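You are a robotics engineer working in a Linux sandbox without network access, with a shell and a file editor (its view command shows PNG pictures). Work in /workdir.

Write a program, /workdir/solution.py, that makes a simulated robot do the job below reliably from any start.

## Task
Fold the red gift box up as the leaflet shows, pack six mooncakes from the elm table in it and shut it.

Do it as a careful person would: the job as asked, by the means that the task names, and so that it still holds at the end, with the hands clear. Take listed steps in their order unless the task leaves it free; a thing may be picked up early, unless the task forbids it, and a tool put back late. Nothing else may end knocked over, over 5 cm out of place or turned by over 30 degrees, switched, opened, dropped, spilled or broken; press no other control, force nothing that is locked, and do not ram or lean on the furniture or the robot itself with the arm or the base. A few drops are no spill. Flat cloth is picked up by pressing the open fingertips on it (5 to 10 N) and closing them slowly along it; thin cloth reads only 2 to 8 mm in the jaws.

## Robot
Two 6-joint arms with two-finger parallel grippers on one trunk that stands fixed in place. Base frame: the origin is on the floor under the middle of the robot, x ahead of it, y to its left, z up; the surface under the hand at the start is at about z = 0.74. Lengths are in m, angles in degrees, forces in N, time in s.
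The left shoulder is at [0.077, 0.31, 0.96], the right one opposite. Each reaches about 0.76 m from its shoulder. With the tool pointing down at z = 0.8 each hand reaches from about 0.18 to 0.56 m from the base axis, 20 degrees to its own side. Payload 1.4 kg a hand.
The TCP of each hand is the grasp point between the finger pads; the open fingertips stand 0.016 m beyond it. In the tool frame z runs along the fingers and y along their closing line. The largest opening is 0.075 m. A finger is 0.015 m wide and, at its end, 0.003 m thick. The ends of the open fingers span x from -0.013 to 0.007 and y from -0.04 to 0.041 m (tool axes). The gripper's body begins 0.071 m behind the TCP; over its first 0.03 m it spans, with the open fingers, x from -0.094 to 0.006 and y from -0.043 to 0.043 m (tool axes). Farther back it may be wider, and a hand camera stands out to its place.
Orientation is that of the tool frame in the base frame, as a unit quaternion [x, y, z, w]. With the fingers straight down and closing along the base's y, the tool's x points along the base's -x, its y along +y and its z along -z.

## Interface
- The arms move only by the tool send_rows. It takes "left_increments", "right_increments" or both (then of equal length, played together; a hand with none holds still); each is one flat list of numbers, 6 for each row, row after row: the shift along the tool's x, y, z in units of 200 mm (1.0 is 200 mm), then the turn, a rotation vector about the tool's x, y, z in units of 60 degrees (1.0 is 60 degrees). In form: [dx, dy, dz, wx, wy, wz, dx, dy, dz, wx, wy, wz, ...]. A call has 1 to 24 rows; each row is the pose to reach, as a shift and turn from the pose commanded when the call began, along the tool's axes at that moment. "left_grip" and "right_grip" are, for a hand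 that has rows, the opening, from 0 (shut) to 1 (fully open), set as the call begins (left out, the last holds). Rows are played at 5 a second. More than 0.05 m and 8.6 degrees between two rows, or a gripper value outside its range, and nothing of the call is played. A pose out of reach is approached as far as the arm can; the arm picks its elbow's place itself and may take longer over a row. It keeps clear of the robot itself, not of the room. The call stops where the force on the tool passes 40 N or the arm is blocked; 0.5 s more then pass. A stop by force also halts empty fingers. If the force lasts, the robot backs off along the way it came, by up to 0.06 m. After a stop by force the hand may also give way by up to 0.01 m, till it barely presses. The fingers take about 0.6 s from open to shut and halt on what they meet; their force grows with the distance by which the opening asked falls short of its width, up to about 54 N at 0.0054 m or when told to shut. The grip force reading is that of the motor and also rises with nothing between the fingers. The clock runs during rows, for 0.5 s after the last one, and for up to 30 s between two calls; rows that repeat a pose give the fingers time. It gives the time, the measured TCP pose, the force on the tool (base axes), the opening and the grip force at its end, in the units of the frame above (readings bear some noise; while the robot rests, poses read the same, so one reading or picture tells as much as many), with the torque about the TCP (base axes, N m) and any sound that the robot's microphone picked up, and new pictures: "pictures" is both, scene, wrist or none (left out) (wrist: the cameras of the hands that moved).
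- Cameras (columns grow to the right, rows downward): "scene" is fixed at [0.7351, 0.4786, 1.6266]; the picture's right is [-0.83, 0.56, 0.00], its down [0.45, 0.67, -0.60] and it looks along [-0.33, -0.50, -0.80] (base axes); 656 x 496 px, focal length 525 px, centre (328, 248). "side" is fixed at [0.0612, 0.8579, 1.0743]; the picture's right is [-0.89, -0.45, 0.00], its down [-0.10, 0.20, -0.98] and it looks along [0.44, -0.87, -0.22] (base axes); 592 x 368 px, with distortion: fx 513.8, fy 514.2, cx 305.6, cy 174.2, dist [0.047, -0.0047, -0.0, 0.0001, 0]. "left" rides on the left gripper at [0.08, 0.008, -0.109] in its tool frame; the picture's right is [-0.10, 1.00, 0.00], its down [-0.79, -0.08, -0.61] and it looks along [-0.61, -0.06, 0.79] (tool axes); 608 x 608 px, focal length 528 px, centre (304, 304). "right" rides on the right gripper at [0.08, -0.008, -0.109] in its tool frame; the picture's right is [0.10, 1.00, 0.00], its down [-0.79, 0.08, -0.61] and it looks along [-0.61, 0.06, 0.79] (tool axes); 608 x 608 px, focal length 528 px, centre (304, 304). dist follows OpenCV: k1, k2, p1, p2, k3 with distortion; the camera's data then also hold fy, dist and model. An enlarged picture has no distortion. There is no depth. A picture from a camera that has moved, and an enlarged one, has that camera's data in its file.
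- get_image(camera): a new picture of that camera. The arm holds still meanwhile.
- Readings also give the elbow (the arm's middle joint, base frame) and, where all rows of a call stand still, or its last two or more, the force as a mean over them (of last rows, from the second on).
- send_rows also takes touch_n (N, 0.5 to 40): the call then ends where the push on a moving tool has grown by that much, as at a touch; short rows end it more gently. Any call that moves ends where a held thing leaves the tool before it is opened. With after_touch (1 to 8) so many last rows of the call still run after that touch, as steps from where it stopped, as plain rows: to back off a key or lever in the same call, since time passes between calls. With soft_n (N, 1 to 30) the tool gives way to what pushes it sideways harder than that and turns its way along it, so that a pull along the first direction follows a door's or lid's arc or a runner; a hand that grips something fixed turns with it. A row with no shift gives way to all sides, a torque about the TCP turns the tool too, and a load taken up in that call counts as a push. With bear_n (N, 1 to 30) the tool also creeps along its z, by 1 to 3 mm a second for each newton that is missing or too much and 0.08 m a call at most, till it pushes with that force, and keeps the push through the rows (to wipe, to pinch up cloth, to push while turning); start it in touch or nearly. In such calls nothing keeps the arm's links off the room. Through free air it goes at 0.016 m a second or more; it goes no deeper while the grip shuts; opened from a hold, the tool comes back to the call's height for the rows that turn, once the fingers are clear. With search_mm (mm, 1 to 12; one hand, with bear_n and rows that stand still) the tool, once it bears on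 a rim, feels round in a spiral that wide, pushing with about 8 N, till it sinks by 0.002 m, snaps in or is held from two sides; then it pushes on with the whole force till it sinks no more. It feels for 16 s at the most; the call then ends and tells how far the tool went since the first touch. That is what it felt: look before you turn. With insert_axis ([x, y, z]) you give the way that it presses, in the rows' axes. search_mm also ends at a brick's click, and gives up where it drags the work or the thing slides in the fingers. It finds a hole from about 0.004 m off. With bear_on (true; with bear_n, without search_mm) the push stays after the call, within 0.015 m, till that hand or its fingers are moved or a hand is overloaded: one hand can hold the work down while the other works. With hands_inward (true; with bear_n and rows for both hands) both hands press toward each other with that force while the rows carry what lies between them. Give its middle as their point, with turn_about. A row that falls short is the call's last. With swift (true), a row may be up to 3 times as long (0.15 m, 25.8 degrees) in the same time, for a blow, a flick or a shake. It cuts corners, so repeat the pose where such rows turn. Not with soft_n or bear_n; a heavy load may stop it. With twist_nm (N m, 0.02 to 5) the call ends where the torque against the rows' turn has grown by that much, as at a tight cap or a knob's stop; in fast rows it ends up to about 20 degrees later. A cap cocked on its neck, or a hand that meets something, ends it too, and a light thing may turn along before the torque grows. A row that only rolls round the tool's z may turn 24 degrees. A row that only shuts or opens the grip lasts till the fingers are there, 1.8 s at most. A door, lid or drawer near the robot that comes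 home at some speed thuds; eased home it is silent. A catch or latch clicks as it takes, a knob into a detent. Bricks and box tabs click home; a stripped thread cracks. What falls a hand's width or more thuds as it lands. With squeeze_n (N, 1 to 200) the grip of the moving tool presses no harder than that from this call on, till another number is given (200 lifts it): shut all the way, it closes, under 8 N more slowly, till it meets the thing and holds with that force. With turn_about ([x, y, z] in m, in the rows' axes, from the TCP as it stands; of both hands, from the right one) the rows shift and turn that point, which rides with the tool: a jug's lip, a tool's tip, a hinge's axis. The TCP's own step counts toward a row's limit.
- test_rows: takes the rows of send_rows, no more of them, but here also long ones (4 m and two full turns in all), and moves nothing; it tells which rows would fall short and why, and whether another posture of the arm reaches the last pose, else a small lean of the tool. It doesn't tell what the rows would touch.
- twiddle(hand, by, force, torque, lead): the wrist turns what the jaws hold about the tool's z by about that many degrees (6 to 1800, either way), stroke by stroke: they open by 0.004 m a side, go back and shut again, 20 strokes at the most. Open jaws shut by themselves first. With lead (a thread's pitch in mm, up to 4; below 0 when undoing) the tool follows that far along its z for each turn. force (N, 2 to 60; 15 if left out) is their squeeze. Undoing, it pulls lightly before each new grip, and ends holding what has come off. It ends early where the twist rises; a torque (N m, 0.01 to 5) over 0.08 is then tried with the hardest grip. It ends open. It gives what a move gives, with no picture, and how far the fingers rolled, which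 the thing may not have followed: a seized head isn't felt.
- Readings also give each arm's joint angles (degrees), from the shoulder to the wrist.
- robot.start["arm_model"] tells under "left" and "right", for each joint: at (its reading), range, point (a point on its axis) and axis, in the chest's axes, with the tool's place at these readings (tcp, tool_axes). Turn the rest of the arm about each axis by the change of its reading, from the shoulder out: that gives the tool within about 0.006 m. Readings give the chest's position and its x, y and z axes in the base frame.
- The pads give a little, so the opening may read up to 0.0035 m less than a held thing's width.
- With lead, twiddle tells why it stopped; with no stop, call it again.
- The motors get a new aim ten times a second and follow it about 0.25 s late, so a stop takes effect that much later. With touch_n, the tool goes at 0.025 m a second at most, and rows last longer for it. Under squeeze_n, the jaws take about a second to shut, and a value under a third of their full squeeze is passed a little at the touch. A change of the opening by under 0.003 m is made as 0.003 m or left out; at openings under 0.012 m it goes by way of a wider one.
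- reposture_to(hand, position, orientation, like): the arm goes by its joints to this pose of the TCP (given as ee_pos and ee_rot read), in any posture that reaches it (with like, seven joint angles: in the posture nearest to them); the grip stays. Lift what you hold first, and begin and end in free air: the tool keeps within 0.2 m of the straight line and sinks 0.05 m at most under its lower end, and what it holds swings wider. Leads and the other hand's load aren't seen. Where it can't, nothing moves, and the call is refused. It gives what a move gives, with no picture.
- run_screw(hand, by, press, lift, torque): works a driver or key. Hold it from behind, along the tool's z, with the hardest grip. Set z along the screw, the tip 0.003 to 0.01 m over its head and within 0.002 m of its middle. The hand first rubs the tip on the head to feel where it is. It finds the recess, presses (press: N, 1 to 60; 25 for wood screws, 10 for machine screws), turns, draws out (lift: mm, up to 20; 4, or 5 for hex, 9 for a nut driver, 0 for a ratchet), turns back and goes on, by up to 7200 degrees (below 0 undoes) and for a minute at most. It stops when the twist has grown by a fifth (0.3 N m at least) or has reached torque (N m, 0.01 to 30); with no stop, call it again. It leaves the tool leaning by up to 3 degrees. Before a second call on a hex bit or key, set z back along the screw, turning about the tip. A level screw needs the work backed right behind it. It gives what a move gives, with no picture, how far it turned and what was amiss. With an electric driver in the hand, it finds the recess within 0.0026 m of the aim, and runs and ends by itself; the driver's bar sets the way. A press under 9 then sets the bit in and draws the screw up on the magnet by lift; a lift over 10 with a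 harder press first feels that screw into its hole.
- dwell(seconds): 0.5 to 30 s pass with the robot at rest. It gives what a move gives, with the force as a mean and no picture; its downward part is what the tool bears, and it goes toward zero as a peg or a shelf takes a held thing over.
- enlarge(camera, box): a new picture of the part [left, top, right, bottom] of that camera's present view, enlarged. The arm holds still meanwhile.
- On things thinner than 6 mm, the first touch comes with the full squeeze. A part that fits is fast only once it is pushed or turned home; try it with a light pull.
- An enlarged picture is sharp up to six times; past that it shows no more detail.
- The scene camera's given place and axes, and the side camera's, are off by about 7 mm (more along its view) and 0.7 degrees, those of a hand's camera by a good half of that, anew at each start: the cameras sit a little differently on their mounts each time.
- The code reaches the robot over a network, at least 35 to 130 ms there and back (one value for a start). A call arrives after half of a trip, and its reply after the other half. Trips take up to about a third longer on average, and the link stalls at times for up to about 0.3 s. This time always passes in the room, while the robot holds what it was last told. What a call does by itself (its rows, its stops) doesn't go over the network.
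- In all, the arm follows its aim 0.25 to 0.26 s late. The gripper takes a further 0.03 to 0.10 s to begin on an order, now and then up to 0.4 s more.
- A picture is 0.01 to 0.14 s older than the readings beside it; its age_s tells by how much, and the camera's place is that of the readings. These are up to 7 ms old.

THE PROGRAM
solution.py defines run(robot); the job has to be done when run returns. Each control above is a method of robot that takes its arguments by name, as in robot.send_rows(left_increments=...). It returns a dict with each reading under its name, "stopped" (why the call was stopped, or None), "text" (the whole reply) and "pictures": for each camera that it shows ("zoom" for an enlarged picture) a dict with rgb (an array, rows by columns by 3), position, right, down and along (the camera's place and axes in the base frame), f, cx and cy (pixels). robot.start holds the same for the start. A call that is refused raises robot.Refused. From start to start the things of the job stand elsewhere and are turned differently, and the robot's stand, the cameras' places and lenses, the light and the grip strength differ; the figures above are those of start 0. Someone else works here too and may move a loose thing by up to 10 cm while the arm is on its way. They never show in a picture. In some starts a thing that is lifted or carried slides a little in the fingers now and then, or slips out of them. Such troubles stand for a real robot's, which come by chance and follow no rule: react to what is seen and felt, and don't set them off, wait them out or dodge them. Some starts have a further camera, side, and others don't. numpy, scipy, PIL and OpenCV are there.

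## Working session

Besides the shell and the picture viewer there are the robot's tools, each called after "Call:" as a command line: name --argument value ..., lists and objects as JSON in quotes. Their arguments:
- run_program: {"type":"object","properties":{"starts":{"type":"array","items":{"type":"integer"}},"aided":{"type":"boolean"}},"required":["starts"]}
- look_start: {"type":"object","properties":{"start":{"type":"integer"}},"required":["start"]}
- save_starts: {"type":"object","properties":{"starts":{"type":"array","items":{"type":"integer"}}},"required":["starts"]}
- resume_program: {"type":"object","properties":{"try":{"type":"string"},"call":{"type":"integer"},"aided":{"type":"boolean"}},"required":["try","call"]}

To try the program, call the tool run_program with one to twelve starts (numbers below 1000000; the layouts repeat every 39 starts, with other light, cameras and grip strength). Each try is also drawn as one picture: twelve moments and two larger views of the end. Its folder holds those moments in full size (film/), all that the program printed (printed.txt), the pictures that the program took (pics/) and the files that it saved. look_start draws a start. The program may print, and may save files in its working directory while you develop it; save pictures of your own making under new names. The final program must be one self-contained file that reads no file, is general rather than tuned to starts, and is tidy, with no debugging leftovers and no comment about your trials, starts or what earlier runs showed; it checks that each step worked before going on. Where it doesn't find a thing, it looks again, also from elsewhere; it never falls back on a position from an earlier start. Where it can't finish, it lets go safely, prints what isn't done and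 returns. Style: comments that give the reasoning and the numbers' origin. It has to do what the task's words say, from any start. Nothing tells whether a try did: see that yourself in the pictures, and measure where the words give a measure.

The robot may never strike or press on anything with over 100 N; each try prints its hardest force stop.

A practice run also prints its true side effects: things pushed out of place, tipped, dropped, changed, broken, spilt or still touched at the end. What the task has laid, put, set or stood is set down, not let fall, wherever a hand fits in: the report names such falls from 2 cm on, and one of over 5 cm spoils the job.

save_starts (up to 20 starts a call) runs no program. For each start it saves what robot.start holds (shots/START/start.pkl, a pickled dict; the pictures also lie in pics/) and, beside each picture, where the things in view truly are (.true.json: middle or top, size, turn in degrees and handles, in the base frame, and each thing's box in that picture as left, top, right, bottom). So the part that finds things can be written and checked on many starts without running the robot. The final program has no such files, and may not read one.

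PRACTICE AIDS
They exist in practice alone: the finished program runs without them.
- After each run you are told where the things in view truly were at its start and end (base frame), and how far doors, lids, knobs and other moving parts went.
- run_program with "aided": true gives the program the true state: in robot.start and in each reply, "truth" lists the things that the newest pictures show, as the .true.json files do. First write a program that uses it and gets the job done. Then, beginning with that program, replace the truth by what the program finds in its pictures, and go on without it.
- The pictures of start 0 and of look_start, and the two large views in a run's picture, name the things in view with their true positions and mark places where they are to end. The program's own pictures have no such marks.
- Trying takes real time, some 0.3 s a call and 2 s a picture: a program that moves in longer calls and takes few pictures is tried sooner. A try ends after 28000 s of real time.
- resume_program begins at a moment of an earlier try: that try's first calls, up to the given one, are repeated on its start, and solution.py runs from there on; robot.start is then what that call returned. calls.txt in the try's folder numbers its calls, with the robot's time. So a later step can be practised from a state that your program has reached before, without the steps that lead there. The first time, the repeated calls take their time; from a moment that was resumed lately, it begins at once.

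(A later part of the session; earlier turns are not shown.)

Call:
run_program --starts '[63,64,65,67,68,70,72,76,77,92]' --aided true

```text
start 63: the program ran to its end; ended at 1043 s after 557 calls; force stops 1, the hardest at 40 N; side effects: none; picture: runs/100_start63/film.png
truly, at the start (base frame, m): red gift box middle [0.481, -0.014, 0.741], turned -179.0 degrees; mooncake middle [0.634, 0.225, 0.753], turned 8.0 degrees; red gift box inside top [0.481, -0.016, 0.743], turned -179.0 degrees; mooncake middle [0.534, -0.38, 0.753], turned -16.0 degrees; mooncake middle [0.644, -0.393, 0.753], turned 50.0 degrees; mooncake middle [0.438, -0.365, 0.753], turned -77.0 degrees; mooncake middle [0.455, 0.228, 0.753], turned -86.0 degrees; mooncake middle [0.554, 0.227, 0.753], turned -72.0 degrees; wide green plug middle [0.422, 0.509, 0.744], turned -107.0 degrees; green lead middle [0.443, 0.395, 0.742]; small green plug middle [0.464, 0.507, 0.744], turned 88.0 degrees; red gift box right lid wing middle [0.379, -0.204, 0.741], turned to 0.0 degrees (shut 90.0, open 0.0); red gift box right back ear middle [0.367, -0.111, 0.741], turned to 0.0 degrees (shut 90.0, open 0.0); wide yellow plug middle [0.502, 0.509, 0.744], turned -21.0 degrees; yellow lead middle [0.523, 0.395, 0.742]; red gift box right side middle [0.364, -0.017, 0.741], turned to 0.0 degrees (shut 90.0, open 0.0)
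truly, at the end (base frame, m): red gift box middle [0.452, 0.063, 0.741], turned 171.0 degrees; mooncake middle [0.504, 0.022, 0.756], turned -101.0 degrees; red gift box inside top [0.452, 0.062, 0.743], turned 171.0 degrees; mooncake middle [0.516, 0.078, 0.756], turned 68.0 degrees; mooncake middle [0.446, 0.028, 0.756], turned -171.0 degrees; mooncake middle [0.456, 0.088, 0.756], turned 75.0 degrees; mooncake middle [0.395, 0.04, 0.756], turned -46.0 degrees; mooncake middle [0.401, 0.097, 0.756], turned 79.0 degrees; red gift box right front ear middle [0.393, 0.144, 0.762], turned to 89.5 degrees (shut 90.0, open 0.0); red gift box right side middle [0.357, 0.078, 0.762], turned to 89.5 degrees (shut 90.0, open 0.0); red gift box right lid wing middle [0.36, 0.073, 0.764], turned to 87.3 degrees (shut 90.0, open 0.0); red gift box wall top middle [0.463, 0.134, 0.783], turned to 83.9 degrees (shut 90.0, open 0.0); red gift box front wall middle [0.463, 0.137, 0.762], turned to 89.3 degrees (shut 90.0, open 0.0); red gift box inner wall middle [0.462, 0.13, 0.763], turned to 95.0 degrees (shut 90.0, open 0.0); red gift box lid flap middle [0.462, 0.126, 0.76], turned to 85.1 degrees (shut 90.0, open 0.0); green lead middle [0.443, 0.395, 0.742]
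truly, parts that move: red gift box right lid wing turns from 90 (shut) to 0 (open) degrees: 0 at the start, 0 to 143.3 on the way, 87.3 at the end; red gift box right back ear turns from 90 (shut) to 0 (open) degrees: 0 at the start, -23.6 to 146.4 on the way, 91.7 at the end; red gift box right side turns from 90 (shut) to 0 (open) degrees: 0 at the start, 0 to 146 on the way, 89.5 at the end; red gift box lid flap turns from 90 (shut) to 0 (open) degrees: 0 at the start, 0 to 120.3 on the way, 85.1 at the end; red gift box lid turns from 90 (shut) to 0 (open) degrees: 0 at the start, -0.3 to 94.6 on the way, 94.6 at the end; red gift box right front ear turns from 90 (shut) to 0 (open) degrees: 0 at the start, -23.1 to 146.4 on the way, 89.5 at the end; red gift box back wall turns from 90 (shut) to 0 (open) degrees: -0 at the start, -1.7 to 91.2 on the way, 89.1 at the end; red gift box wall top turns from 90 (shut) to 0 (open) degrees: -0 at the start, -0.1 to 114.2 on the way, 83.9 at the end
('side', -1): stopped in row 11 (left hand): the force on the tool passed its limit at 40 N (the readings are from after the stop); the commanded pose is now the measured one

start 64: the program ran to its end; ended at 986 s after 527 calls; force stops 0; side effects: none; picture: runs/100_start64/film.png
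truly, at the start (base frame, m): red gift box middle [0.469, 0.035, 0.741], turned 146.0 degrees; mooncake middle [0.422, 0.247, 0.753], turned -95.0 degrees; red gift box inside top [0.468, 0.033, 0.743], turned 146.0 degrees; mooncake middle [0.489, -0.279, 0.753], turned 10.0 degrees; mooncake middle [0.574, 0.227, 0.753], turned -7.0 degrees; mooncake middle [0.417, -0.337, 0.753], turned -79.0 degrees; mooncake middle [0.595, -0.231, 0.753], turned -7.0 degrees; mooncake middle [0.496, 0.308, 0.753], turned -29.0 degrees; red gift box lid flap middle [0.319, -0.189, 0.741], turned to 0.0 degrees (shut 90.0, open 0.0); wide green plug middle [0.372, 0.559, 0.744], turned -107.0 degrees; red gift box lid middle [0.366, -0.118, 0.741], turned to 0.0 degrees (shut 90.0, open 0.0); small green plug middle [0.414, 0.557, 0.744], turned 88.0 degrees; red gift box left lid wing middle [0.454, -0.181, 0.741], turned to 0.0 degrees (shut 90.0, open 0.0); green lead middle [0.393, 0.445, 0.742]; wide yellow plug middle [0.452, 0.559, 0.744], turned -21.0 degrees; red gift box right lid wing middle [0.276, -0.061, 0.741], turned to 0.0 degrees (shut 90.0, open 0.0)
truly, at the end (base frame, m): red gift box middle [0.442, 0.063, 0.741], turned 171.0 degrees; mooncake middle [0.493, 0.019, 0.756], turned 35.0 degrees; red gift box inside top [0.442, 0.062, 0.743], turned 171.0 degrees; mooncake middle [0.503, 0.075, 0.756], turned 143.0 degrees; mooncake middle [0.44, 0.031, 0.756], turned 45.0 degrees; mooncake middle [0.448, 0.089, 0.756], turned 27.0 degrees; mooncake middle [0.382, 0.04, 0.756], turned -59.0 degrees; mooncake middle [0.391, 0.097, 0.756], turned 24.0 degrees; red gift box right front ear middle [0.383, 0.145, 0.762], turned to 89.5 degrees (shut 90.0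, open 0.0); red gift box right side middle [0.347, 0.079, 0.762], turned to 89.6 degrees (shut 90.0, open 0.0); red gift box right lid wing middle [0.35, 0.074, 0.764], turned to 87.3 degrees (shut 90.0, open 0.0); red gift box wall top middle [0.453, 0.134, 0.783], turned to 82.4 degrees (shut 90.0, open 0.0); red gift box front wall middle [0.454, 0.137, 0.762], turned to 89.3 degrees (shut 90.0, open 0.0); red gift box inner wall middle [0.453, 0.13, 0.763], turned to 96.6 degrees (shut 90.0, open 0.0); red gift box lid flap middle [0.452, 0.126, 0.76], turned to 85.3 degrees (shut 90.0, open 0.0); green lead middle [0.393, 0.445, 0.742]
truly, parts that move: red gift box lid flap turns from 90 (shut) to 0 (open) degrees: 0 at the start, 0 to 120.1 on the way, 85.3 at the end; red gift box lid turns from 90 (shut) to 0 (open) degrees: 0 at the start, -1.5 to 94.5 on the way, 94.5 at the end; red gift box left lid wing turns from 90 (shut) to 0 (open) degrees: 0 at the start, 0 to 145.2 on the way, 87.5 at the end; red gift box right lid wing turns from 90 (shut) to 0 (open) degrees: 0 at the start, 0 to 143.8 on the way, 87.3 at the end; red gift box back wall turns from 90 (shut) to 0 (open) degrees: -0 at the start, -1.8 to 90.8 on the way, 89.1 at the end; red gift box right front ear turns from 90 (shut) to 0 (open) degrees: 0 at the start, -20.5 to 147 on the way, 89.5 at the end; red gift box right side turns from 90 (shut) to 0 (open) degrees: 0 at the start, 0 to 145.1 on the way, 89.6 at the end; red gift box right back ear turns from 90 (shut) to 0 (open) degrees: 0 at the start, -20.9 to 147 on the way, 92.5 at the end
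('side', -1): the right jaws don't hold what they should
('side', -1): the box isn't where it was
('side', -1): the box isn't where it was
('side', -1): the box isn't where it was
cake 1: the left jaws don't hold what they should

start 65: the program ran to its end; ended at 1027 s after 599 calls; force stops 1, the hardest at 40 N; side effects: none; picture: runs/100_start65/film.png
truly, at the start (base frame, m): red gift box middle [0.404, -0.036, 0.741], turned 175.0 degrees; mooncake middle [0.617, 0.141, 0.753], turned -21.0 degrees; red gift box inside top [0.404, -0.037, 0.743], turned 175.0 degrees; mooncake middle [0.403, -0.392, 0.753], turned -69.0 degrees; mooncake middle [0.499, -0.369, 0.753], turned -5.0 degrees; mooncake middle [0.345, 0.212, 0.753], turned -72.0 degrees; mooncake middle [0.676, -0.295, 0.753], turned 32.0 degrees; mooncake middle [0.433, 0.211, 0.753], turned -11.0 degrees; wide green plug middle [0.372, 0.509, 0.744], turned -107.0 degrees; small green plug middle [0.414, 0.507, 0.744], turned 88.0 degrees; red gift box lid middle [0.388, -0.219, 0.741], turned to 0.0 degrees (shut 90.0, open 0.0); red gift box back wall middle [0.396, -0.13, 0.741], turned to -0.0 degrees (shut 90.0, open 0.0); red gift box right lid wing middle [0.281, -0.213, 0.741], turned to 0.0 degrees (shut 90.0, open 0.0); wide yellow plug middle [0.452, 0.509, 0.744], turned -21.0 degrees; red gift box right back ear middle [0.28, -0.119, 0.741], turned to 0.0 degrees (shut 90.0, open 0.0); green lead middle [0.393, 0.395, 0.742]
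truly, at the end (base frame, m): red gift box middle [0.392, -0.029, 0.742], turned 180.0 degrees; mooncake middle [0.617, 0.141, 0.753], turned -21.0 degrees; red gift box inside top [0.392, -0.031, 0.743], turned 180.0 degrees; mooncake middle [0.403, -0.392, 0.753], turned -69.0 degrees; mooncake middle [0.499, -0.369, 0.753], turned -5.0 degrees; mooncake middle [0.345, 0.212, 0.753], turned -72.0 degrees; mooncake middle [0.676, -0.295, 0.753], turned 32.0 degrees; mooncake middle [0.441, 0.223, 0.753], turned -9.0 degrees; red gift box right lid wing middle [0.284, -0.216, 0.742], turned to 0.0 degrees (shut 90.0, open 0.0); red gift box lid middle [0.391, -0.213, 0.742], turned to -0.2 degrees (shut 90.0, open 0.0); red gift box lid flap middle [0.391, -0.298, 0.742], turned to 1.1 degrees (shut 90.0, open 0.0); red gift box right back ear middle [0.317, -0.101, 0.763], turned to 86.5 degrees (shut 90.0, open 0.0); red gift box back wall middle [0.392, -0.124, 0.742], turned to 0.2 degrees (shut 90.0, open 0.0); red gift box left lid wing middle [0.499, -0.216, 0.742], turned to 1.1 degrees (shut 90.0, open 0.0); red gift box left back ear middle [0.466, -0.102, 0.763], turned to 85.1 degrees (shut 90.0, open 0.0); green lead middle [0.393, 0.395, 0.742]
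truly, parts that move: red gift box lid turns from 90 (shut) to 0 (open) degrees: 0 at the start, -1.6 to 6.7 on the way, -0.2 at the end; red gift box back wall turns from 90 (shut) to 0 (open) degrees: -0 at the start, -0.8 to 17.6 on the way, 0.2 at the end; red gift box right lid wing turns from 90 (shut) to 0 (open) degrees: 0 at the start, 0 to 0.1 on the way, 0 at the end; red gift box right back ear turns from 90 (shut) to 0 (open) degrees: 0 at the start, -20.1 to 146.7 on the way, 86.5 at the end; red gift box lid flap turns from 90 (shut) to 0 (open) degrees: 0 at the start, 0 to 1.2 on the way, 1.1 at the end; red gift box right side turns from 90 (shut) to 0 (open) degrees: 0 at the start, 0 to 144.7 on the way, 86.1 at the end; red gift box left lid wing turns from 90 (shut) to 0 (open) degrees: 0 at the start, 0 to 7.4 on the way, 1.1 at the end; red gift box wall top turns from 90 (shut) to 0 (open) degrees: -0 at the start, -0.8 to 114.1 on the way, 30.4 at the end
RaiseSides: stopped in row 2 (right hand): the force on the tool passed its limit at 40 N (the readings are from after the stop); the commanded pose is now the measured one
RollFront: the tabs haven't clicked
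RollFront: the tabs haven't clicked
RollFront: the tabs haven't clicked
RollFront: the tabs haven't clicked
RollFront: the tabs haven't clicked
Not done: RollFront doesn't work out.

start 67: the program ran to its end; ended at 924 s after 475 calls; force stops 0; side effects: none; picture: runs/100_start67/film.png
truly, at the start (base frame, m): red gift box middle [0.421, -0.016, 0.741], turned -174.0 degrees; mooncake middle [0.412, 0.251, 0.753], turned -23.0 degrees; red gift box inside top [0.421, -0.018, 0.743], turned -174.0 degrees; mooncake middle [0.418, -0.391, 0.753], turned -13.0 degrees; mooncake middle [0.312, 0.231, 0.753], turned -123.0 degrees; mooncake middle [0.513, 0.219, 0.753], turned -31.0 degrees; mooncake middle [0.31, -0.328, 0.753], turned -38.0 degrees; mooncake middle [0.653, -0.259, 0.753], turned 0.0 degrees; red gift box right back ear middle [0.316, -0.123, 0.741], turned to 0.0 degrees (shut 90.0, open 0.0); wide green plug middle [0.322, 0.509, 0.744], turned -107.0 degrees; green lead middle [0.343, 0.395, 0.742]; red gift box right lid wing middle [0.335, -0.214, 0.741], turned to 0.0 degrees (shut 90.0, open 0.0); small green plug middle [0.364, 0.507, 0.744], turned 88.0 degrees; red gift box right side middle [0.305, -0.029, 0.741], turned to 0.0 degrees (shut 90.0, open 0.0); red gift box back wall middle [0.432, -0.111, 0.741], turned to -0.0 degrees (shut 90.0, open 0.0); wide yellow plug middle [0.402, 0.509, 0.744], turned -21.0 degrees
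truly, at the end (base frame, m): red gift box middle [0.431, 0.063, 0.741], turned 171.0 degrees; mooncake middle [0.486, 0.016, 0.756], turned -92.0 degrees; red gift box inside top [0.431, 0.061, 0.743], turned 171.0 degrees; mooncake middle [0.494, 0.074, 0.756], turned -143.0 degrees; mooncake middle [0.428, 0.027, 0.756], turned 147.0 degrees; mooncake middle [0.435, 0.087, 0.756], turned 96.0 degrees; mooncake middle [0.371, 0.039, 0.756], turned 104.0 degrees; mooncake middle [0.381, 0.098, 0.756], turned 73.0 degrees; red gift box right front ear middle [0.372, 0.144, 0.762], turned to 89.5 degrees (shut 90.0, open 0.0); green lead middle [0.343, 0.395, 0.742]; red gift box right side middle [0.336, 0.078, 0.762], turned to 89.6 degrees (shut 90.0, open 0.0); red gift box right lid wing middle [0.339, 0.073, 0.764], turned to 87.3 degrees (shut 90.0, open 0.0); red gift box wall top middle [0.442, 0.133, 0.783], turned to 82.8 degrees (shut 90.0, open 0.0); red gift box front wall middle [0.443, 0.136, 0.762], turned to 89.3 degrees (shut 90.0, open 0.0); red gift box inner wall middle [0.442, 0.129, 0.763], turned to 96.1 degrees (shut 90.0, open 0.0); red gift box lid flap middle [0.441, 0.125, 0.76], turned to 85.8 degrees (shut 90.0, open 0.0)
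truly, parts that move: red gift box right back ear turns from 90 (shut) to 0 (open) degrees: 0 at the start, -19.9 to 146.6 on the way, 92.4 at the end; red gift box right lid wing turns from 90 (shut) to 0 (open) degrees: 0 at the start, 0 to 143.6 on the way, 87.3 at the end; red gift box right side turns from 90 (shut) to 0 (open) degrees: 0 at the start, 0 to 144.7 on the way, 89.6 at the end; red gift box back wall turns from 90 (shut) to 0 (open) degrees: -0 at the start, -0.7 to 91 on the way, 89.2 at the end; red gift box lid turns from 90 (shut) to 0 (open) degrees: 0 at the start, -0.1 to 94.1 on the way, 94.1 at the end; red gift box lid flap turns from 90 (shut) to 0 (open) degrees: 0 at the start, -0.2 to 118.6 on the way, 85.8 at the end; red gift box right front ear turns from 90 (shut) to 0 (open) degrees: 0 at the start, -19.5 to 146.6 on the way, 89.5 at the end; red gift box inner wall turns from 90 (shut) to 0 (open) degrees: 0 at the start, -0.2 to 108.6 on the way, 96.1 at the end

start 68: the program ran to its end; ended at 1051 s after 564 calls; force stops 0; side effects: none; picture: runs/100_start68/film.png
truly, at the start (base frame, m): red gift box middle [0.413, -0.005, 0.741], turned 156.0 degrees; mooncake middle [0.39, -0.395, 0.753], turned -100.0 degrees; red gift box inside top [0.413, -0.006, 0.743], turned 156.0 degrees; mooncake middle [0.487, 0.242, 0.753], turned -75.0 degrees; mooncake middle [0.574, 0.269, 0.753], turned -26.0 degrees; mooncake middle [0.56, -0.355, 0.753], turned 53.0 degrees; mooncake middle [0.318, 0.215, 0.753], turned -86.0 degrees; mooncake middle [0.463, -0.315, 0.753], turned -4.0 degrees; red gift box lid middle [0.339, -0.173, 0.741], turned to -0.0 degrees (shut 90.0, open 0.0); red gift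 box lid flap middle [0.305, -0.251, 0.741], turned to 0.0 degrees (shut 90.0, open 0.0); red gift box left lid wing middle [0.436, -0.219, 0.741], turned to 0.0 degrees (shut 90.0, open 0.0); red gift box back wall middle [0.375, -0.092, 0.741], turned to -0.0 degrees (shut 90.0, open 0.0); red gift box right lid wing middle [0.239, -0.133, 0.741], turned to 0.0 degrees (shut 90.0, open 0.0); wide green plug middle [0.372, 0.509, 0.744], turned -107.0 degrees; red gift box left back ear middle [0.482, -0.138, 0.741], turned to 0.0 degrees (shut 90.0, open 0.0); green lead middle [0.393, 0.395, 0.742]
truly, at the end (base frame, m): red gift box middle [0.416, 0.09, 0.741], turned 165.0 degrees; mooncake middle [0.459, 0.032, 0.756], turned -163.0 degrees; red gift box inside top [0.416, 0.088, 0.743], turned 165.0 degrees; mooncake middle [0.473, 0.084, 0.756], turned -91.0 degrees; mooncake middle [0.408, 0.041, 0.756], turned 180.0 degrees; mooncake middle [0.414, 0.091, 0.756], turned 89.0 degrees; mooncake middle [0.351, 0.06, 0.756], turned 55.0 degrees; mooncake middle [0.361, 0.113, 0.756], turned 29.0 degrees; red gift box right front ear middle [0.365, 0.177, 0.762], turned to 89.5 degrees (shut 90.0, open 0.0); red gift box right side middle [0.323, 0.114, 0.762], turned to 89.6 degrees (shut 90.0, open 0.0); red gift box right lid wing middle [0.325, 0.109, 0.764], turned to 87.3 degrees (shut 90.0, open 0.0); red gift box wall top middle [0.434, 0.159, 0.783], turned to 89.6 degrees (shut 90.0, open 0.0); red gift box front wall middle [0.435, 0.162, 0.762], turned to 89.3 degrees (shut 90.0, open 0.0); red gift box inner wall middle [0.433, 0.155, 0.762], turned to 89.4 degrees (shut 90.0, open 0.0); red gift box lid flap middle [0.432, 0.151, 0.76], turned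 to 84.4 degrees (shut 90.0, open 0.0); green lead middle [0.393, 0.395, 0.742]
truly, parts that move: red gift box lid turns from 90 (shut) to 0 (open) degrees: -0 at the start, -1.5 to 95.2 on the way, 95.2 at the end; red gift box lid flap turns from 90 (shut) to 0 (open) degrees: 0 at the start, 0 to 118.9 on the way, 84.4 at the end; red gift box left lid wing turns from 90 (shut) to 0 (open) degrees: 0 at the start, 0 to 145.3 on the way, 87.3 at the end; red gift box back wall turns from 90 (shut) to 0 (open) degrees: -0 at the start, -0 to 91.2 on the way, 87.6 at the end; red gift box right lid wing turns from 90 (shut) to 0 (open) degrees: 0 at the start, 0 to 144.3 on the way, 87.3 at the end; red gift box left back ear turns from 90 (shut) to 0 (open) degrees: 0 at the start, -27.8 to 146 on the way, 89.3 at the end; red gift box right back ear turns from 90 (shut) to 0 (open) degrees: 0 at the start, -20.6 to 146.5 on the way, 89.3 at the end; red gift box right front ear turns from 90 (shut) to 0 (open) degrees: 0 at the start, -20.2 to 147.1 on the way, 89.5 at the end
RaiseSides: the left jaws don't hold what they should

start 70: the program ran to its end; ended at 865 s after 455 calls; force stops 0; side effects: none; picture: runs/100_start70/film.png
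truly, at the start (base frame, m): red gift box middle [0.428, 0.052, 0.741], turned -163.0 degrees; mooncake middle [0.633, -0.259, 0.753], turned 46.0 degrees; red gift box inside top [0.428, 0.051, 0.743], turned -163.0 degrees; mooncake middle [0.499, -0.311, 0.753], turned -26.0 degrees; mooncake middle [0.503, 0.315, 0.753], turned -38.0 degrees; mooncake middle [0.596, 0.273, 0.753], turned -37.0 degrees; mooncake middle [0.374, 0.281, 0.753], turned -107.0 degrees; mooncake middle [0.422, -0.336, 0.753], turned -74.0 degrees; red gift box right back ear middle [0.343, -0.071, 0.741], turned to 0.0 degrees (shut 90.0, open 0.0); red gift box right lid wing middle [0.378, -0.158, 0.741], turned to 0.0 degrees (shut 90.0, open 0.0); green lead middle [0.393, 0.445, 0.742]; wide green plug middle [0.372, 0.559, 0.744], turned -107.0 degrees; small green plug middle [0.414, 0.557, 0.744], turned 88.0 degrees; red gift box right side middle [0.315, 0.019, 0.741], turned to 0.0 degrees (shut 90.0, open 0.0); red gift box lid middle [0.481, -0.124, 0.741], turned to 0.0 degrees (shut 90.0, open 0.0); red gift box back wall middle [0.455, -0.038, 0.741], turned to -0.0 degrees (shut 90.0, open 0.0)
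truly, at the end (base frame, m): red gift box middle [0.428, 0.057, 0.741], turned 169.0 degrees; mooncake middle [0.48, 0.011, 0.756], turned -69.0 degrees; red gift box inside top [0.427, 0.055, 0.743], turned 169.0 degrees; mooncake middle [0.491, 0.07, 0.756], turned 170.0 degrees; mooncake middle [0.426, 0.021, 0.756], turned 145.0 degrees; mooncake middle [0.433, 0.08, 0.756], turned -28.0 degrees; mooncake middle [0.367, 0.036, 0.756], turned 5.0 degrees; mooncake middle [0.377, 0.092, 0.756], turned 15.0 degrees; red gift box right front ear middle [0.372, 0.14, 0.762], turned to 89.5 degrees (shut 90.0, open 0.0); red gift box right side middle [0.333, 0.075, 0.762], turned to 89.6 degrees (shut 90.0, open 0.0); red gift box right lid wing middle [0.336, 0.071, 0.764], turned to 87.3 degrees (shut 90.0, open 0.0); red gift box wall top middle [0.441, 0.127, 0.783], turned to 82.0 degrees (shut 90.0, open 0.0); red gift box front wall middle [0.442, 0.13, 0.762], turned to 89.3 degrees (shut 90.0, open 0.0); red gift box inner wall middle [0.441, 0.123, 0.763], turned to 96.9 degrees (shut 90.0, open 0.0); red gift box lid flap middle [0.44, 0.119, 0.76], turned to 86.1 degrees (shut 90.0, open 0.0); red gift box lid middle [0.427, 0.051, 0.779], turned to 93.9 degrees (shut 90.0, open 0.0)
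truly, parts that move: red gift box right back ear turns from 90 (shut) to 0 (open) degrees: 0 at the start, -22.7 to 146.5 on the way, 92.6 at the end; red gift box right lid wing turns from 90 (shut) to 0 (open) degrees: 0 at the start, 0 to 143.3 on the way, 87.3 at the end; red gift box right side turns from 90 (shut) to 0 (open) degrees: 0 at the start, 0 to 145.7 on the way, 89.6 at the end; red gift box lid turns from 90 (shut) to 0 (open) degrees: 0 at the start, -0.2 to 93.9 on the way, 93.9 at the end; red gift box back wall turns from 90 (shut) to 0 (open) degrees: -0 at the start, -0.5 to 91 on the way, 89.2 at the end; red gift box inner wall turns from 90 (shut) to 0 (open) degrees: 0 at the start, 0 to 106.3 on the way, 96.9 at the end; red gift box wall top turns from 90 (shut) to 0 (open) degrees: -0 at the start, -0.1 to 114.2 on the way, 82 at the end; red gift box front wall turns from 90 (shut) to 0 (open) degrees: -0 at the start, -0.5 to 90.7 on the way, 89.3 at the end

start 72: the program ran to its end; ended at 961 s after 515 calls; force stops 0; side effects: none; picture: runs/100_start72/film.png
truly, at the start (base frame, m): red gift box middle [0.413, -0.03, 0.741], turned 152.0 degrees; mooncake middle [0.563, -0.267, 0.753], turned -2.0 degrees; red gift box inside top [0.412, -0.031, 0.743], turned 152.0 degrees; mooncake middle [0.569, -0.372, 0.753], turned 49.0 degrees; mooncake middle [0.352, -0.392, 0.753], turned -61.0 degrees; mooncake middle [0.604, 0.215, 0.753], turned -26.0 degrees; mooncake middle [0.411, 0.195, 0.753], turned -28.0 degrees; mooncake middle [0.272, 0.178, 0.753], turned -93.0 degrees; red gift box lid middle [0.326, -0.192, 0.741], turned to 0.0 degrees (shut 90.0, open 0.0); red gift box lid flap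 middle [0.286, -0.267, 0.741], turned to 0.0 degrees (shut 90.0, open 0.0); red gift box left lid wing middle [0.42, -0.245, 0.741], turned to 0.0 degrees (shut 90.0, open 0.0); red gift box back wall middle [0.369, -0.113, 0.741], turned to -0.0 degrees (shut 90.0, open 0.0); red gift box right lid wing middle [0.23, -0.144, 0.741], turned to 0.0 degrees (shut 90.0, open 0.0); red gift box right front ear middle [0.355, 0.11, 0.741], turned to 0.0 degrees (shut 90.0, open 0.0); red gift box left back ear middle [0.472, -0.168, 0.741], turned to 0.0 degrees (shut 90.0, open 0.0); red gift box right side middle [0.31, 0.026, 0.741], turned to 0.0 degrees (shut 90.0, open 0.0)
truly, at the end (base frame, m): red gift box middle [0.424, 0.065, 0.741], turned 157.0 degrees; mooncake middle [0.467, 0.006, 0.756], turned -70.0 degrees; red gift box inside top [0.423, 0.063, 0.743], turned 157.0 degrees; mooncake middle [0.489, 0.063, 0.756], turned 150.0 degrees; mooncake middle [0.409, 0.033, 0.756], turned -152.0 degrees; mooncake middle [0.434, 0.086, 0.756], turned 20.0 degrees; mooncake middle [0.358, 0.056, 0.756], turned 59.0 degrees; mooncake middle [0.383, 0.109, 0.756], turned 79.0 degrees; red gift box right front ear middle [0.386, 0.158, 0.762], turned to 89.5 degrees (shut 90.0, open 0.0); red gift box right side middle [0.335, 0.102, 0.762], turned to 89.6 degrees (shut 90.0, open 0.0); red gift box right lid wing middle [0.337, 0.097, 0.764], turned to 87.3 degrees (shut 90.0, open 0.0); green lead middle [0.343, 0.395, 0.742]; red gift box wall top middle [0.452, 0.13, 0.783], turned to 86.4 degrees (shut 90.0, open 0.0); red gift box front wall middle [0.453, 0.133, 0.762], turned to 89.3 degrees (shut 90.0, open 0.0); red gift box inner wall middle [0.45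, 0.127, 0.763], turned to 92.6 degrees (shut 90.0, open 0.0); yellow lead middle [0.423, 0.395, 0.742]
truly, parts that move: red gift box lid turns from 90 (shut) to 0 (open) degrees: 0 at the start, -1.4 to 94.6 on the way, 94.6 at the end; red gift box lid flap turns from 90 (shut) to 0 (open) degrees: 0 at the start, -2.8 to 118.1 on the way, 85.1 at the end; red gift box left lid wing turns from 90 (shut) to 0 (open) degrees: 0 at the start, 0 to 145.1 on the way, 87.3 at the end; red gift box back wall turns from 90 (shut) to 0 (open) degrees: -0 at the start, -6.4 to 90.7 on the way, 88.5 at the end; red gift box right lid wing turns from 90 (shut) to 0 (open) degrees: 0 at the start, 0 to 143.5 on the way, 87.3 at the end; red gift box right front ear turns from 90 (shut) to 0 (open) degrees: 0 at the start, -22.2 to 146.4 on the way, 89.5 at the end; red gift box left back ear turns from 90 (shut) to 0 (open) degrees: 0 at the start, -30.9 to 146.5 on the way, 91.4 at the end; red gift box right side turns from 90 (shut) to 0 (open) degrees: 0 at the start, 0 to 145.7 on the way, 89.6 at the end
('wing', 1): no way is free

start 76: the program ran to its end; ended at 909 s after 476 calls; force stops 0; side effects: none; picture: runs/100_start76/film.png
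truly, at the start (base frame, m): red gift box middle [0.417, 0.031, 0.741], turned -157.0 degrees; mooncake middle [0.37, -0.323, 0.753], turned -76.0 degrees; red gift box inside top [0.418, 0.029, 0.743], turned -157.0 degrees; mooncake middle [0.421, 0.315, 0.753], turned -20.0 degrees; mooncake middle [0.582, 0.298, 0.753], turned 25.0 degrees; mooncake middle [0.553, -0.317, 0.753], turned 40.0 degrees; mooncake middle [0.453, -0.32, 0.753], turned -25.0 degrees; mooncake middle [0.319, 0.246, 0.753], turned -77.0 degrees; red gift box inner wall middle [0.362, 0.162, 0.741], turned to 0.0 degrees (shut 90.0, open 0.0); red gift box wall top middle [0.371, 0.14, 0.741], turned to -0.0 degrees (shut 90.0, open 0.0); red gift box right back ear middle [0.347, -0.101, 0.741], turned to 0.0 degrees (shut 90.0, open 0.0); red gift box front wall middle [0.38, 0.118, 0.741], turned to -0.0 degrees (shut 90.0, open 0.0); red gift box right lid wing middle [0.392, -0.183, 0.741], turned to 0.0 degrees (shut 90.0, open 0.0); red gift box right side middle [0.309, -0.015, 0.741], turned to 0.0 degrees (shut 90.0, open 0.0); red gift box right front ear middle [0.272, 0.074, 0.741], turned to 0.0 degrees (shut 90.0, open 0.0); red gift box left front ear middle [0.487, 0.165, 0.741], turned to 0.0 degrees (shut 90.0, open 0.0)
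truly, at the end (base frame, m): red gift box middle [0.439, 0.051, 0.741], turned 164.0 degrees; mooncake middle [0.485, 0.002, 0.756], turned -147.0 degrees; red gift box inside top [0.438, 0.049, 0.743], turned 164.0 degrees; mooncake middle [0.504, 0.058, 0.756], turned -44.0 degrees; mooncake middle [0.43, 0.018, 0.756], turned 171.0 degrees; mooncake middle [0.376, 0.035, 0.756], turned 21.0 degrees; red gift box right front ear middle [0.39, 0.138, 0.762], turned to 89.5 degrees (shut 90.0, open 0.0); red gift box right side middle [0.346, 0.077, 0.762], turned to 89.6 degrees (shut 90.0, open 0.0); red gift box right lid wing middle [0.348, 0.072, 0.764], turned to 87.3 degrees (shut 90.0, open 0.0); red gift box wall top middle [0.458, 0.119, 0.783], turned to 80.9 degrees (shut 90.0, open 0.0); green lead middle [0.343, 0.445, 0.742]; red gift box front wall middle [0.459, 0.122, 0.762], turned to 89.4 degrees (shut 90.0, open 0.0); red gift box inner wall middle [0.457, 0.116, 0.763], turned to 98.0 degrees (shut 90.0, open 0.0); red gift box lid flap middle [0.456, 0.112, 0.76], turned to 86.0 degrees (shut 90.0, open 0.0); red gift box lid middle [0.437, 0.045, 0.779], turned to 93.9 degrees (shut 90.0, open 0.0); yellow lead middle [0.423, 0.445, 0.742]
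truly, parts that move: red gift box inner wall turns from 90 (shut) to 0 (open) degrees: 0 at the start, 0 to 110.3 on the way, 98 at the end; red gift box wall top turns from 90 (shut) to 0 (open) degrees: -0 at the start, -0.2 to 114.1 on the way, 80.9 at the end; red gift box right back ear turns from 90 (shut) to 0 (open) degrees: 0 at the start, -20.7 to 147 on the way, 92.7 at the end; red gift box front wall turns from 90 (shut) to 0 (open) degrees: -0 at the start, -1.6 to 90.7 on the way, 89.4 at the end; red gift box right lid wing turns from 90 (shut) to 0 (open) degrees: 0 at the start, 0 to 143.5 on the way, 87.3 at the end; red gift box right side turns from 90 (shut) to 0 (open) degrees: 0 at the start, 0 to 144.9 on the way, 89.6 at the end; red gift box right front ear turns from 90 (shut) to 0 (open) degrees: 0 at the start, -20.3 to 146.9 on the way, 89.5 at the end; red gift box left front ear turns from 90 (shut) to 0 (open) degrees: 0 at the start, -27.8 to 146.4 on the way, 89.5 at the end
cake 1: the left jaws don't hold what they should

start 77: the program ran to its end; ended at 924 s after 480 calls; force stops 0; side effects: none; picture: runs/100_start77/film.png
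truly, at the start (base frame, m): red gift box middle [0.367, 0.003, 0.741], turned -173.0 degrees; mooncake middle [0.317, -0.375, 0.753], turned -48.0 degrees; red gift box inside top [0.367, 0.002, 0.743], turned -173.0 degrees; mooncake middle [0.55, -0.318, 0.753], turned 43.0 degrees; mooncake middle [0.44, 0.259, 0.753], turned -70.0 degrees; mooncake middle [0.52, 0.218, 0.753], turned -7.0 degrees; mooncake middle [0.45, -0.358, 0.753], turned -52.0 degrees; mooncake middle [0.282, 0.225, 0.753], turned -67.0 degrees; red gift box front wall middle [0.356, 0.097, 0.741], turned to -0.0 degrees (shut 90.0, open 0.0); red gift box wall top middle [0.353, 0.121, 0.741], turned to -0.0 degrees (shut 90.0, open 0.0); red gift box inner wall middle [0.351, 0.144, 0.741], turned to 0.0 degrees (shut 90.0, open 0.0); red gift box right lid wing middle [0.282, -0.195, 0.741], turned to 0.0 degrees (shut 90.0, open 0.0); red gift box lid middle [0.389, -0.18, 0.741], turned to 0.0 degrees (shut 90.0, open 0.0); red gift box right front ear middle [0.24, 0.085, 0.741], turned to 0.0 degrees (shut 90.0, open 0.0); red gift box lid flap middle [0.398, -0.264, 0.741], turned to 0.0 degrees (shut 90.0, open 0.0); red gift box right side middle [0.251, -0.01, 0.741], turned to 0.0 degrees (shut 90.0, open 0.0)
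truly, at the end (base frame, m): red gift box middle [0.431, 0.058, 0.741], turned 162.0 degrees; mooncake middle [0.478, 0.006, 0.756], turned -37.0 degrees; red gift box inside top [0.43, 0.056, 0.743], turned 162.0 degrees; mooncake middle [0.493, 0.058, 0.756], turned -70.0 degrees; mooncake middle [0.422, 0.023, 0.756], turned -142.0 degrees; mooncake middle [0.438, 0.082, 0.756], turned 75.0 degrees; mooncake middle [0.368, 0.045, 0.756], turned 38.0 degrees; mooncake middle [0.383, 0.099, 0.756], turned 86.0 degrees; red gift box right front ear middle [0.384, 0.147, 0.762], turned to 89.5 degrees (shut 90.0, open 0.0); red gift box right side middle [0.339, 0.087, 0.762], turned to 89.6 degrees (shut 90.0, open 0.0); green lead middle [0.343, 0.395, 0.742]; red gift box right lid wing middle [0.341, 0.082, 0.764], turned to 87.3 degrees (shut 90.0, open 0.0); red gift box wall top middle [0.452, 0.126, 0.783], turned to 86.8 degrees (shut 90.0, open 0.0); red gift box front wall middle [0.453, 0.129, 0.762], turned to 89.3 degrees (shut 90.0, open 0.0); red gift box inner wall middle [0.451, 0.122, 0.763], turned to 92.1 degrees (shut 90.0, open 0.0); yellow lead middle [0.423, 0.395, 0.742]
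truly, parts that move: red gift box front wall turns from 90 (shut) to 0 (open) degrees: -0 at the start, -0.7 to 91.5 on the way, 89.3 at the end; red gift box wall top turns from 90 (shut) to 0 (open) degrees: -0 at the start, -0.1 to 113.3 on the way, 86.8 at the end; red gift box inner wall turns from 90 (shut) to 0 (open) degrees: 0 at the start, -0.1 to 99.7 on the way, 92.1 at the end; red gift box right lid wing turns from 90 (shut) to 0 (open) degrees: 0 at the start, 0 to 144 on the way, 87.3 at the end; red gift box lid turns from 90 (shut) to 0 (open) degrees: 0 at the start, -1.5 to 94.2 on the way, 94.2 at the end; red gift box right front ear turns from 90 (shut) to 0 (open) degrees: 0 at the start, -18.4 to 147.2 on the way, 89.5 at the end; red gift box lid flap turns from 90 (shut) to 0 (open) degrees: 0 at the start, 0 to 119.7 on the way, 85.6 at the end; red gift box right side turns from 90 (shut) to 0 (open) degrees: 0 at the start, 0 to 144.2 on the way, 89.6 at the end

start 92: the program ran to its end; ended at 1082 s after 570 calls; force stops 0; side effects: none; picture: runs/100_start92/film.png
truly, at the start (base frame, m): red gift box middle [0.503, 0.068, 0.742], turned 170.0 degrees; mooncake middle [0.571, -0.279, 0.753], turned 38.0 degrees; red gift box inside top [0.503, 0.067, 0.743], turned 170.0 degrees; mooncake middle [0.431, -0.335, 0.753], turned -5.0 degrees; mooncake middle [0.604, 0.269, 0.753], turned 3.0 degrees; mooncake middle [0.354, -0.298, 0.753], turned -41.0 degrees; mooncake middle [0.406, 0.282, 0.753], turned -58.0 degrees; mooncake middle [0.505, 0.305, 0.753], turned -48.0 degrees; red gift box right front ear middle [0.404, 0.183, 0.741], turned to 0.0 degrees (shut 90.0, open 0.0); red gift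 box right lid wing middle [0.366, -0.098, 0.741], turned to 0.0 degrees (shut 90.0, open 0.0); red gift box lid flap middle [0.458, -0.197, 0.741], turned to 0.0 degrees (shut 90.0, open 0.0); red gift box right side middle [0.387, 0.088, 0.742], turned to 0.0 degrees (shut 90.0, open 0.0); red gift box lid middle [0.472, -0.113, 0.741], turned to 0.0 degrees (shut 90.0, open 0.0); red gift box wall top middle [0.523, 0.185, 0.741], turned to 0.0 degrees (shut 90.0, open 0.0); red gift box front wall middle [0.519, 0.162, 0.742], turned to 0.0 degrees (shut 90.0, open 0.0); red gift box inner wall middle [0.527, 0.209, 0.741], turned to 0.0 degrees (shut 90.0, open 0.0)
truly, at the end (base frame, m): red gift box middle [0.429, 0.061, 0.741], turned -174.0 degrees; mooncake middle [0.495, 0.031, 0.756], turned -12.0 degrees; red gift box inside top [0.429, 0.059, 0.743], turned -174.0 degrees; mooncake middle [0.479, 0.089, 0.756], turned -108.0 degrees; mooncake middle [0.442, 0.026, 0.756], turned 23.0 degrees; mooncake middle [0.427, 0.086, 0.756], turned 77.0 degrees; mooncake middle [0.379, 0.024, 0.756], turned 85.0 degrees; mooncake middle [0.372, 0.083, 0.756], turned -53.0 degrees; red gift box wall top middle [0.422, 0.131, 0.783], turned to 82.3 degrees (shut 90.0, open 0.0); red gift box right front ear middle [0.352, 0.124, 0.762], turned to 89.5 degrees (shut 90.0, open 0.0); red gift box front wall middle [0.422, 0.134, 0.762], turned to 89.3 degrees (shut 90.0, open 0.0); red gift box inner wall middle [0.423, 0.127, 0.763], turned to 96.6 degrees (shut 90.0, open 0.0); red gift box lid flap middle [0.423, 0.123, 0.76], turned to 85.7 degrees (shut 90.0, open 0.0); red gift box left front ear middle [0.493, 0.138, 0.762], turned to 89.5 degrees (shut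 90.0, open 0.0); red gift box right side middle [0.333, 0.051, 0.762], turned to 89.6 degrees (shut 90.0, open 0.0); red gift box lid middle [0.43, 0.055, 0.779], turned to 94.2 degrees (shut 90.0, open 0.0)
truly, parts that move: red gift box right front ear turns from 90 (shut) to 0 (open) degrees: 0 at the start, -17.1 to 145.4 on the way, 89.5 at the end; red gift box right lid wing turns from 90 (shut) to 0 (open) degrees: 0 at the start, 0 to 143.6 on the way, 86.6 at the end; red gift box lid flap turns from 90 (shut) to 0 (open) degrees: 0 at the start, 0 to 120 on the way, 85.7 at the end; red gift box right side turns from 90 (shut) to 0 (open) degrees: 0 at the start, 0 to 143.7 on the way, 89.6 at the end; red gift box lid turns from 90 (shut) to 0 (open) degrees: 0 at the start, -1.7 to 94.2 on the way, 94.2 at the end; red gift box wall top turns from 90 (shut) to 0 (open) degrees: 0 at the start, 0 to 112.5 on the way, 82.3 at the end; red gift box front wall turns from 90 (shut) to 0 (open) degrees: 0 at the start, -1 to 91 on the way, 89.3 at the end; red gift box inner wall turns from 90 (shut) to 0 (open) degrees: 0 at the start, -0.1 to 110.5 on the way, 96.6 at the end
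RaiseSides: the left jaws don't hold what they should
RaiseSides: the left jaws don't hold what they should
cake 3: what was held has left the jaws
```

```bash
cd /workdir; cut -c1-200 runs/100_start65/out.txt | grep -v "held thing\|^   call" | sed 's/ t=.*s B/ B/; s/\[real.*//' | head -48
```

```text
  calibrate@20 B(0.409,-0.037,175)  | err(-5,1,0.3)   cakes 6+0
RaiseSides@20 0.59 left ((30, 30), 74, 0.03, -30, 1) (0.045, 35, 270, 0)  
  TROUBLE@27 stopped in row 2 (right hand): the force on the tool passed its limit at 40 N (the readings are from after the stop); the commanded pose is now the measured one in ['do:1779', 'take_edge:
  look@35 B(0.407,-0.037,176)  | err(-5,1,0.5)   cakes 6+0
Drag@35 1.02 left (-0.05, 0.05, 5, 180, 0) (0.2, 0, 5, 180, 0) -> (0.43,0.04,168) 
  look@44 B(0.428,0.024,170)  | err(-3,0,0.5)   cakes 6+0
RaiseSides@44 0.79 left ((38, 22), 74, 0.03, -30, 1) (0.045, 5, 210, -90)  
  look@72 B(0.433,0.031,169) ba4 sN52 sF28 wF7 | err(-3,1,0.1)   cakes 6+0
Carry@72 1.05 left (('side', 1), 0, 0, 1)  -> (0.42,0.00,164) 
  look@83 B(0.437,0.000,164) ba3 sN52 sF28 | err(-3,0,0.2)   cakes 6+0
sN@83 0.93 right (0, 35, -1)   
  look@96 B(0.439,0.005,165) ba3 li-2 sN86 sF27 feN-8 beN-8 | err(-3,-1,0.6)   cakes 6+0
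Carry@96 1.05 left (('side', 1), 0, 0, 1)  -> (0.42,0.00,180) 
  look@107 B(0.426,0.003,180) ba3 li-2 sN86 sF27 feN-8 beN-8 | err(-3,1,0.1)   cakes 6+0
sF@107 0.92 left (0, 35, -1)   
  look@123 B(0.432,-0.000,180) ba3 sN86 sF88 feN-8 feF-13 beN-8 beF-13 | err(-4,1,-0.1)   cakes 6+0
beN@123 0.86 right (147, 0, 1, 34) (-0.135, 0, 180, 0)  
  look@139 B(0.430,-0.002,180) ba3 sN84 sF88 feN-8 feF-13 beN87 beF-13 | err(-4,2,-0.5)   cakes 6+0
beF@139 0.54 right (147, 12, 1, 18) (-0.135, 30, 90, 0)  
  look@155 B(0.430,-0.003,180) ba3 sN84 sF88 feN-8 feF-13 beN87 beF85 | err(-2,3,-0.1)   cakes 6+0
feN@155 0.86 left (147, 0, -1, 34) (0.22, 0, 240, 0)  
  look@171 B(0.425,0.000,181) sN80 sF88 feN87 feF-13 beN87 beF85 | err(-2,3,-0.1)   cakes 6+0
feF@171 0.74 left (147, 24, -1, 18) (0.19, 0, 120, 0)  
  look@187 B(0.427,0.000,180) sN80 sF88 feN87 feF87 beN87 beF85 | err(-2,3,0.4)   cakes 6+0
Carry@187 1.05 left (('side', 1), 0, 0, 1)  -> (0.42,0.00,172) 
  look@198 B(0.421,0.003,172) sN86 sF88 feN87 feF87 beN87 beF85 | err(-2,2,0.4)   cakes 6+0
CreaseRim@198 0.82 left (12, -0.018, 30, -1) (0.046, 0, 180, 0)  
  look@229 B(0.424,-0.001,173) fr19 ri67 sN86 sF88 feN87 feF88 beN87 beF85 | err(-2,2,-0.2)   cakes 6+0
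Carry@229 1.04 right (('side', 1), 0, 0, -1)  -> (0.42,-0.03,180) 
  look@240 B(0.423,-0.030,180) fr19 ri67 sN86 sF88 feN87 feF87 beN87 beF85 | err(-2,2,-0.2)   cakes 6+0
RollFront@240 0.71 left (0, -1) (0.058, 30, 270, 180)  
  TROUBLE@307 the tabs haven't clicked in ['do:1966']
  look@315 B(0.417,-0.022,179) fr53 ri18 in103 sN86 sF88 feN85 feF88 beN87 beF85 | err(-2,2,0.2) ri+64 VISION FAIL cakes 6+0
RollFront@315 0.44 left (20, -1) (0.058, 42, 270, 0)  
  TROUBLE@372 the tabs haven't clicked in ['do:1966']
  look@380 B(0.416,-0.022,179) fr52 ri30 in81 sN86 sF88 feN87 feF88 beN87 beF85 | err(-1,2,0.2) ri+42 STALE? in=117 VISION FAIL cakes 6+0
RollFront@380 0.44 left (20, -1) (0.058, 42, 270, 0)  
  TROUBLE@438 the tabs haven't clicked in ['do:1966']
  look@446 B(0.414,-0.020,179) fr52 ri30 in81 sN86 sF88 feN87 feF88 beN87 beF85 | err(-1,2,0.2) ri+65 STALE? in=94 VISION FAIL cakes 6+0
RollFront@446 0.37 left (20, -1) (0.058, 30, 270, 180)  
  TROUBLE@504 the tabs haven't clicked in ['do:1966']
  look@512 B(0.415,-0.018,180) fr52 ri30 in81 sN86 sF88 feN87 feF88 beN87 beF85 | err(-2,1,-0.3) ri+29 STALE? in=52 VISION FAIL cakes 6+0
Carry@512 1.05 right (('side', 1), 0, 0, -1)  -> (0.39,-0.03,180) 
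  look@523 B(0.397,-0.033,179) fr52 ri30 in81 sN86 sF88 feN87 feF88 beN87 beF85 | err(-1,2,0.4) ri+20 STALE? in=61 VISION FAIL cakes 6+0
RollFront@523 0.39 left (0, -1) (0.058, 42, 270, 0)  
  TROUBLE@591 the tabs haven't clicked in ['do:1966']
  look@599 B(0.393,-0.030,180) fr52 ri30 in83 sN86 sF88 feN87 feF88 beN86 beF85 | err(-1,1,-0.1)  STALE? ri=72 in=117 VISION FAIL cakes 6+0
END
```

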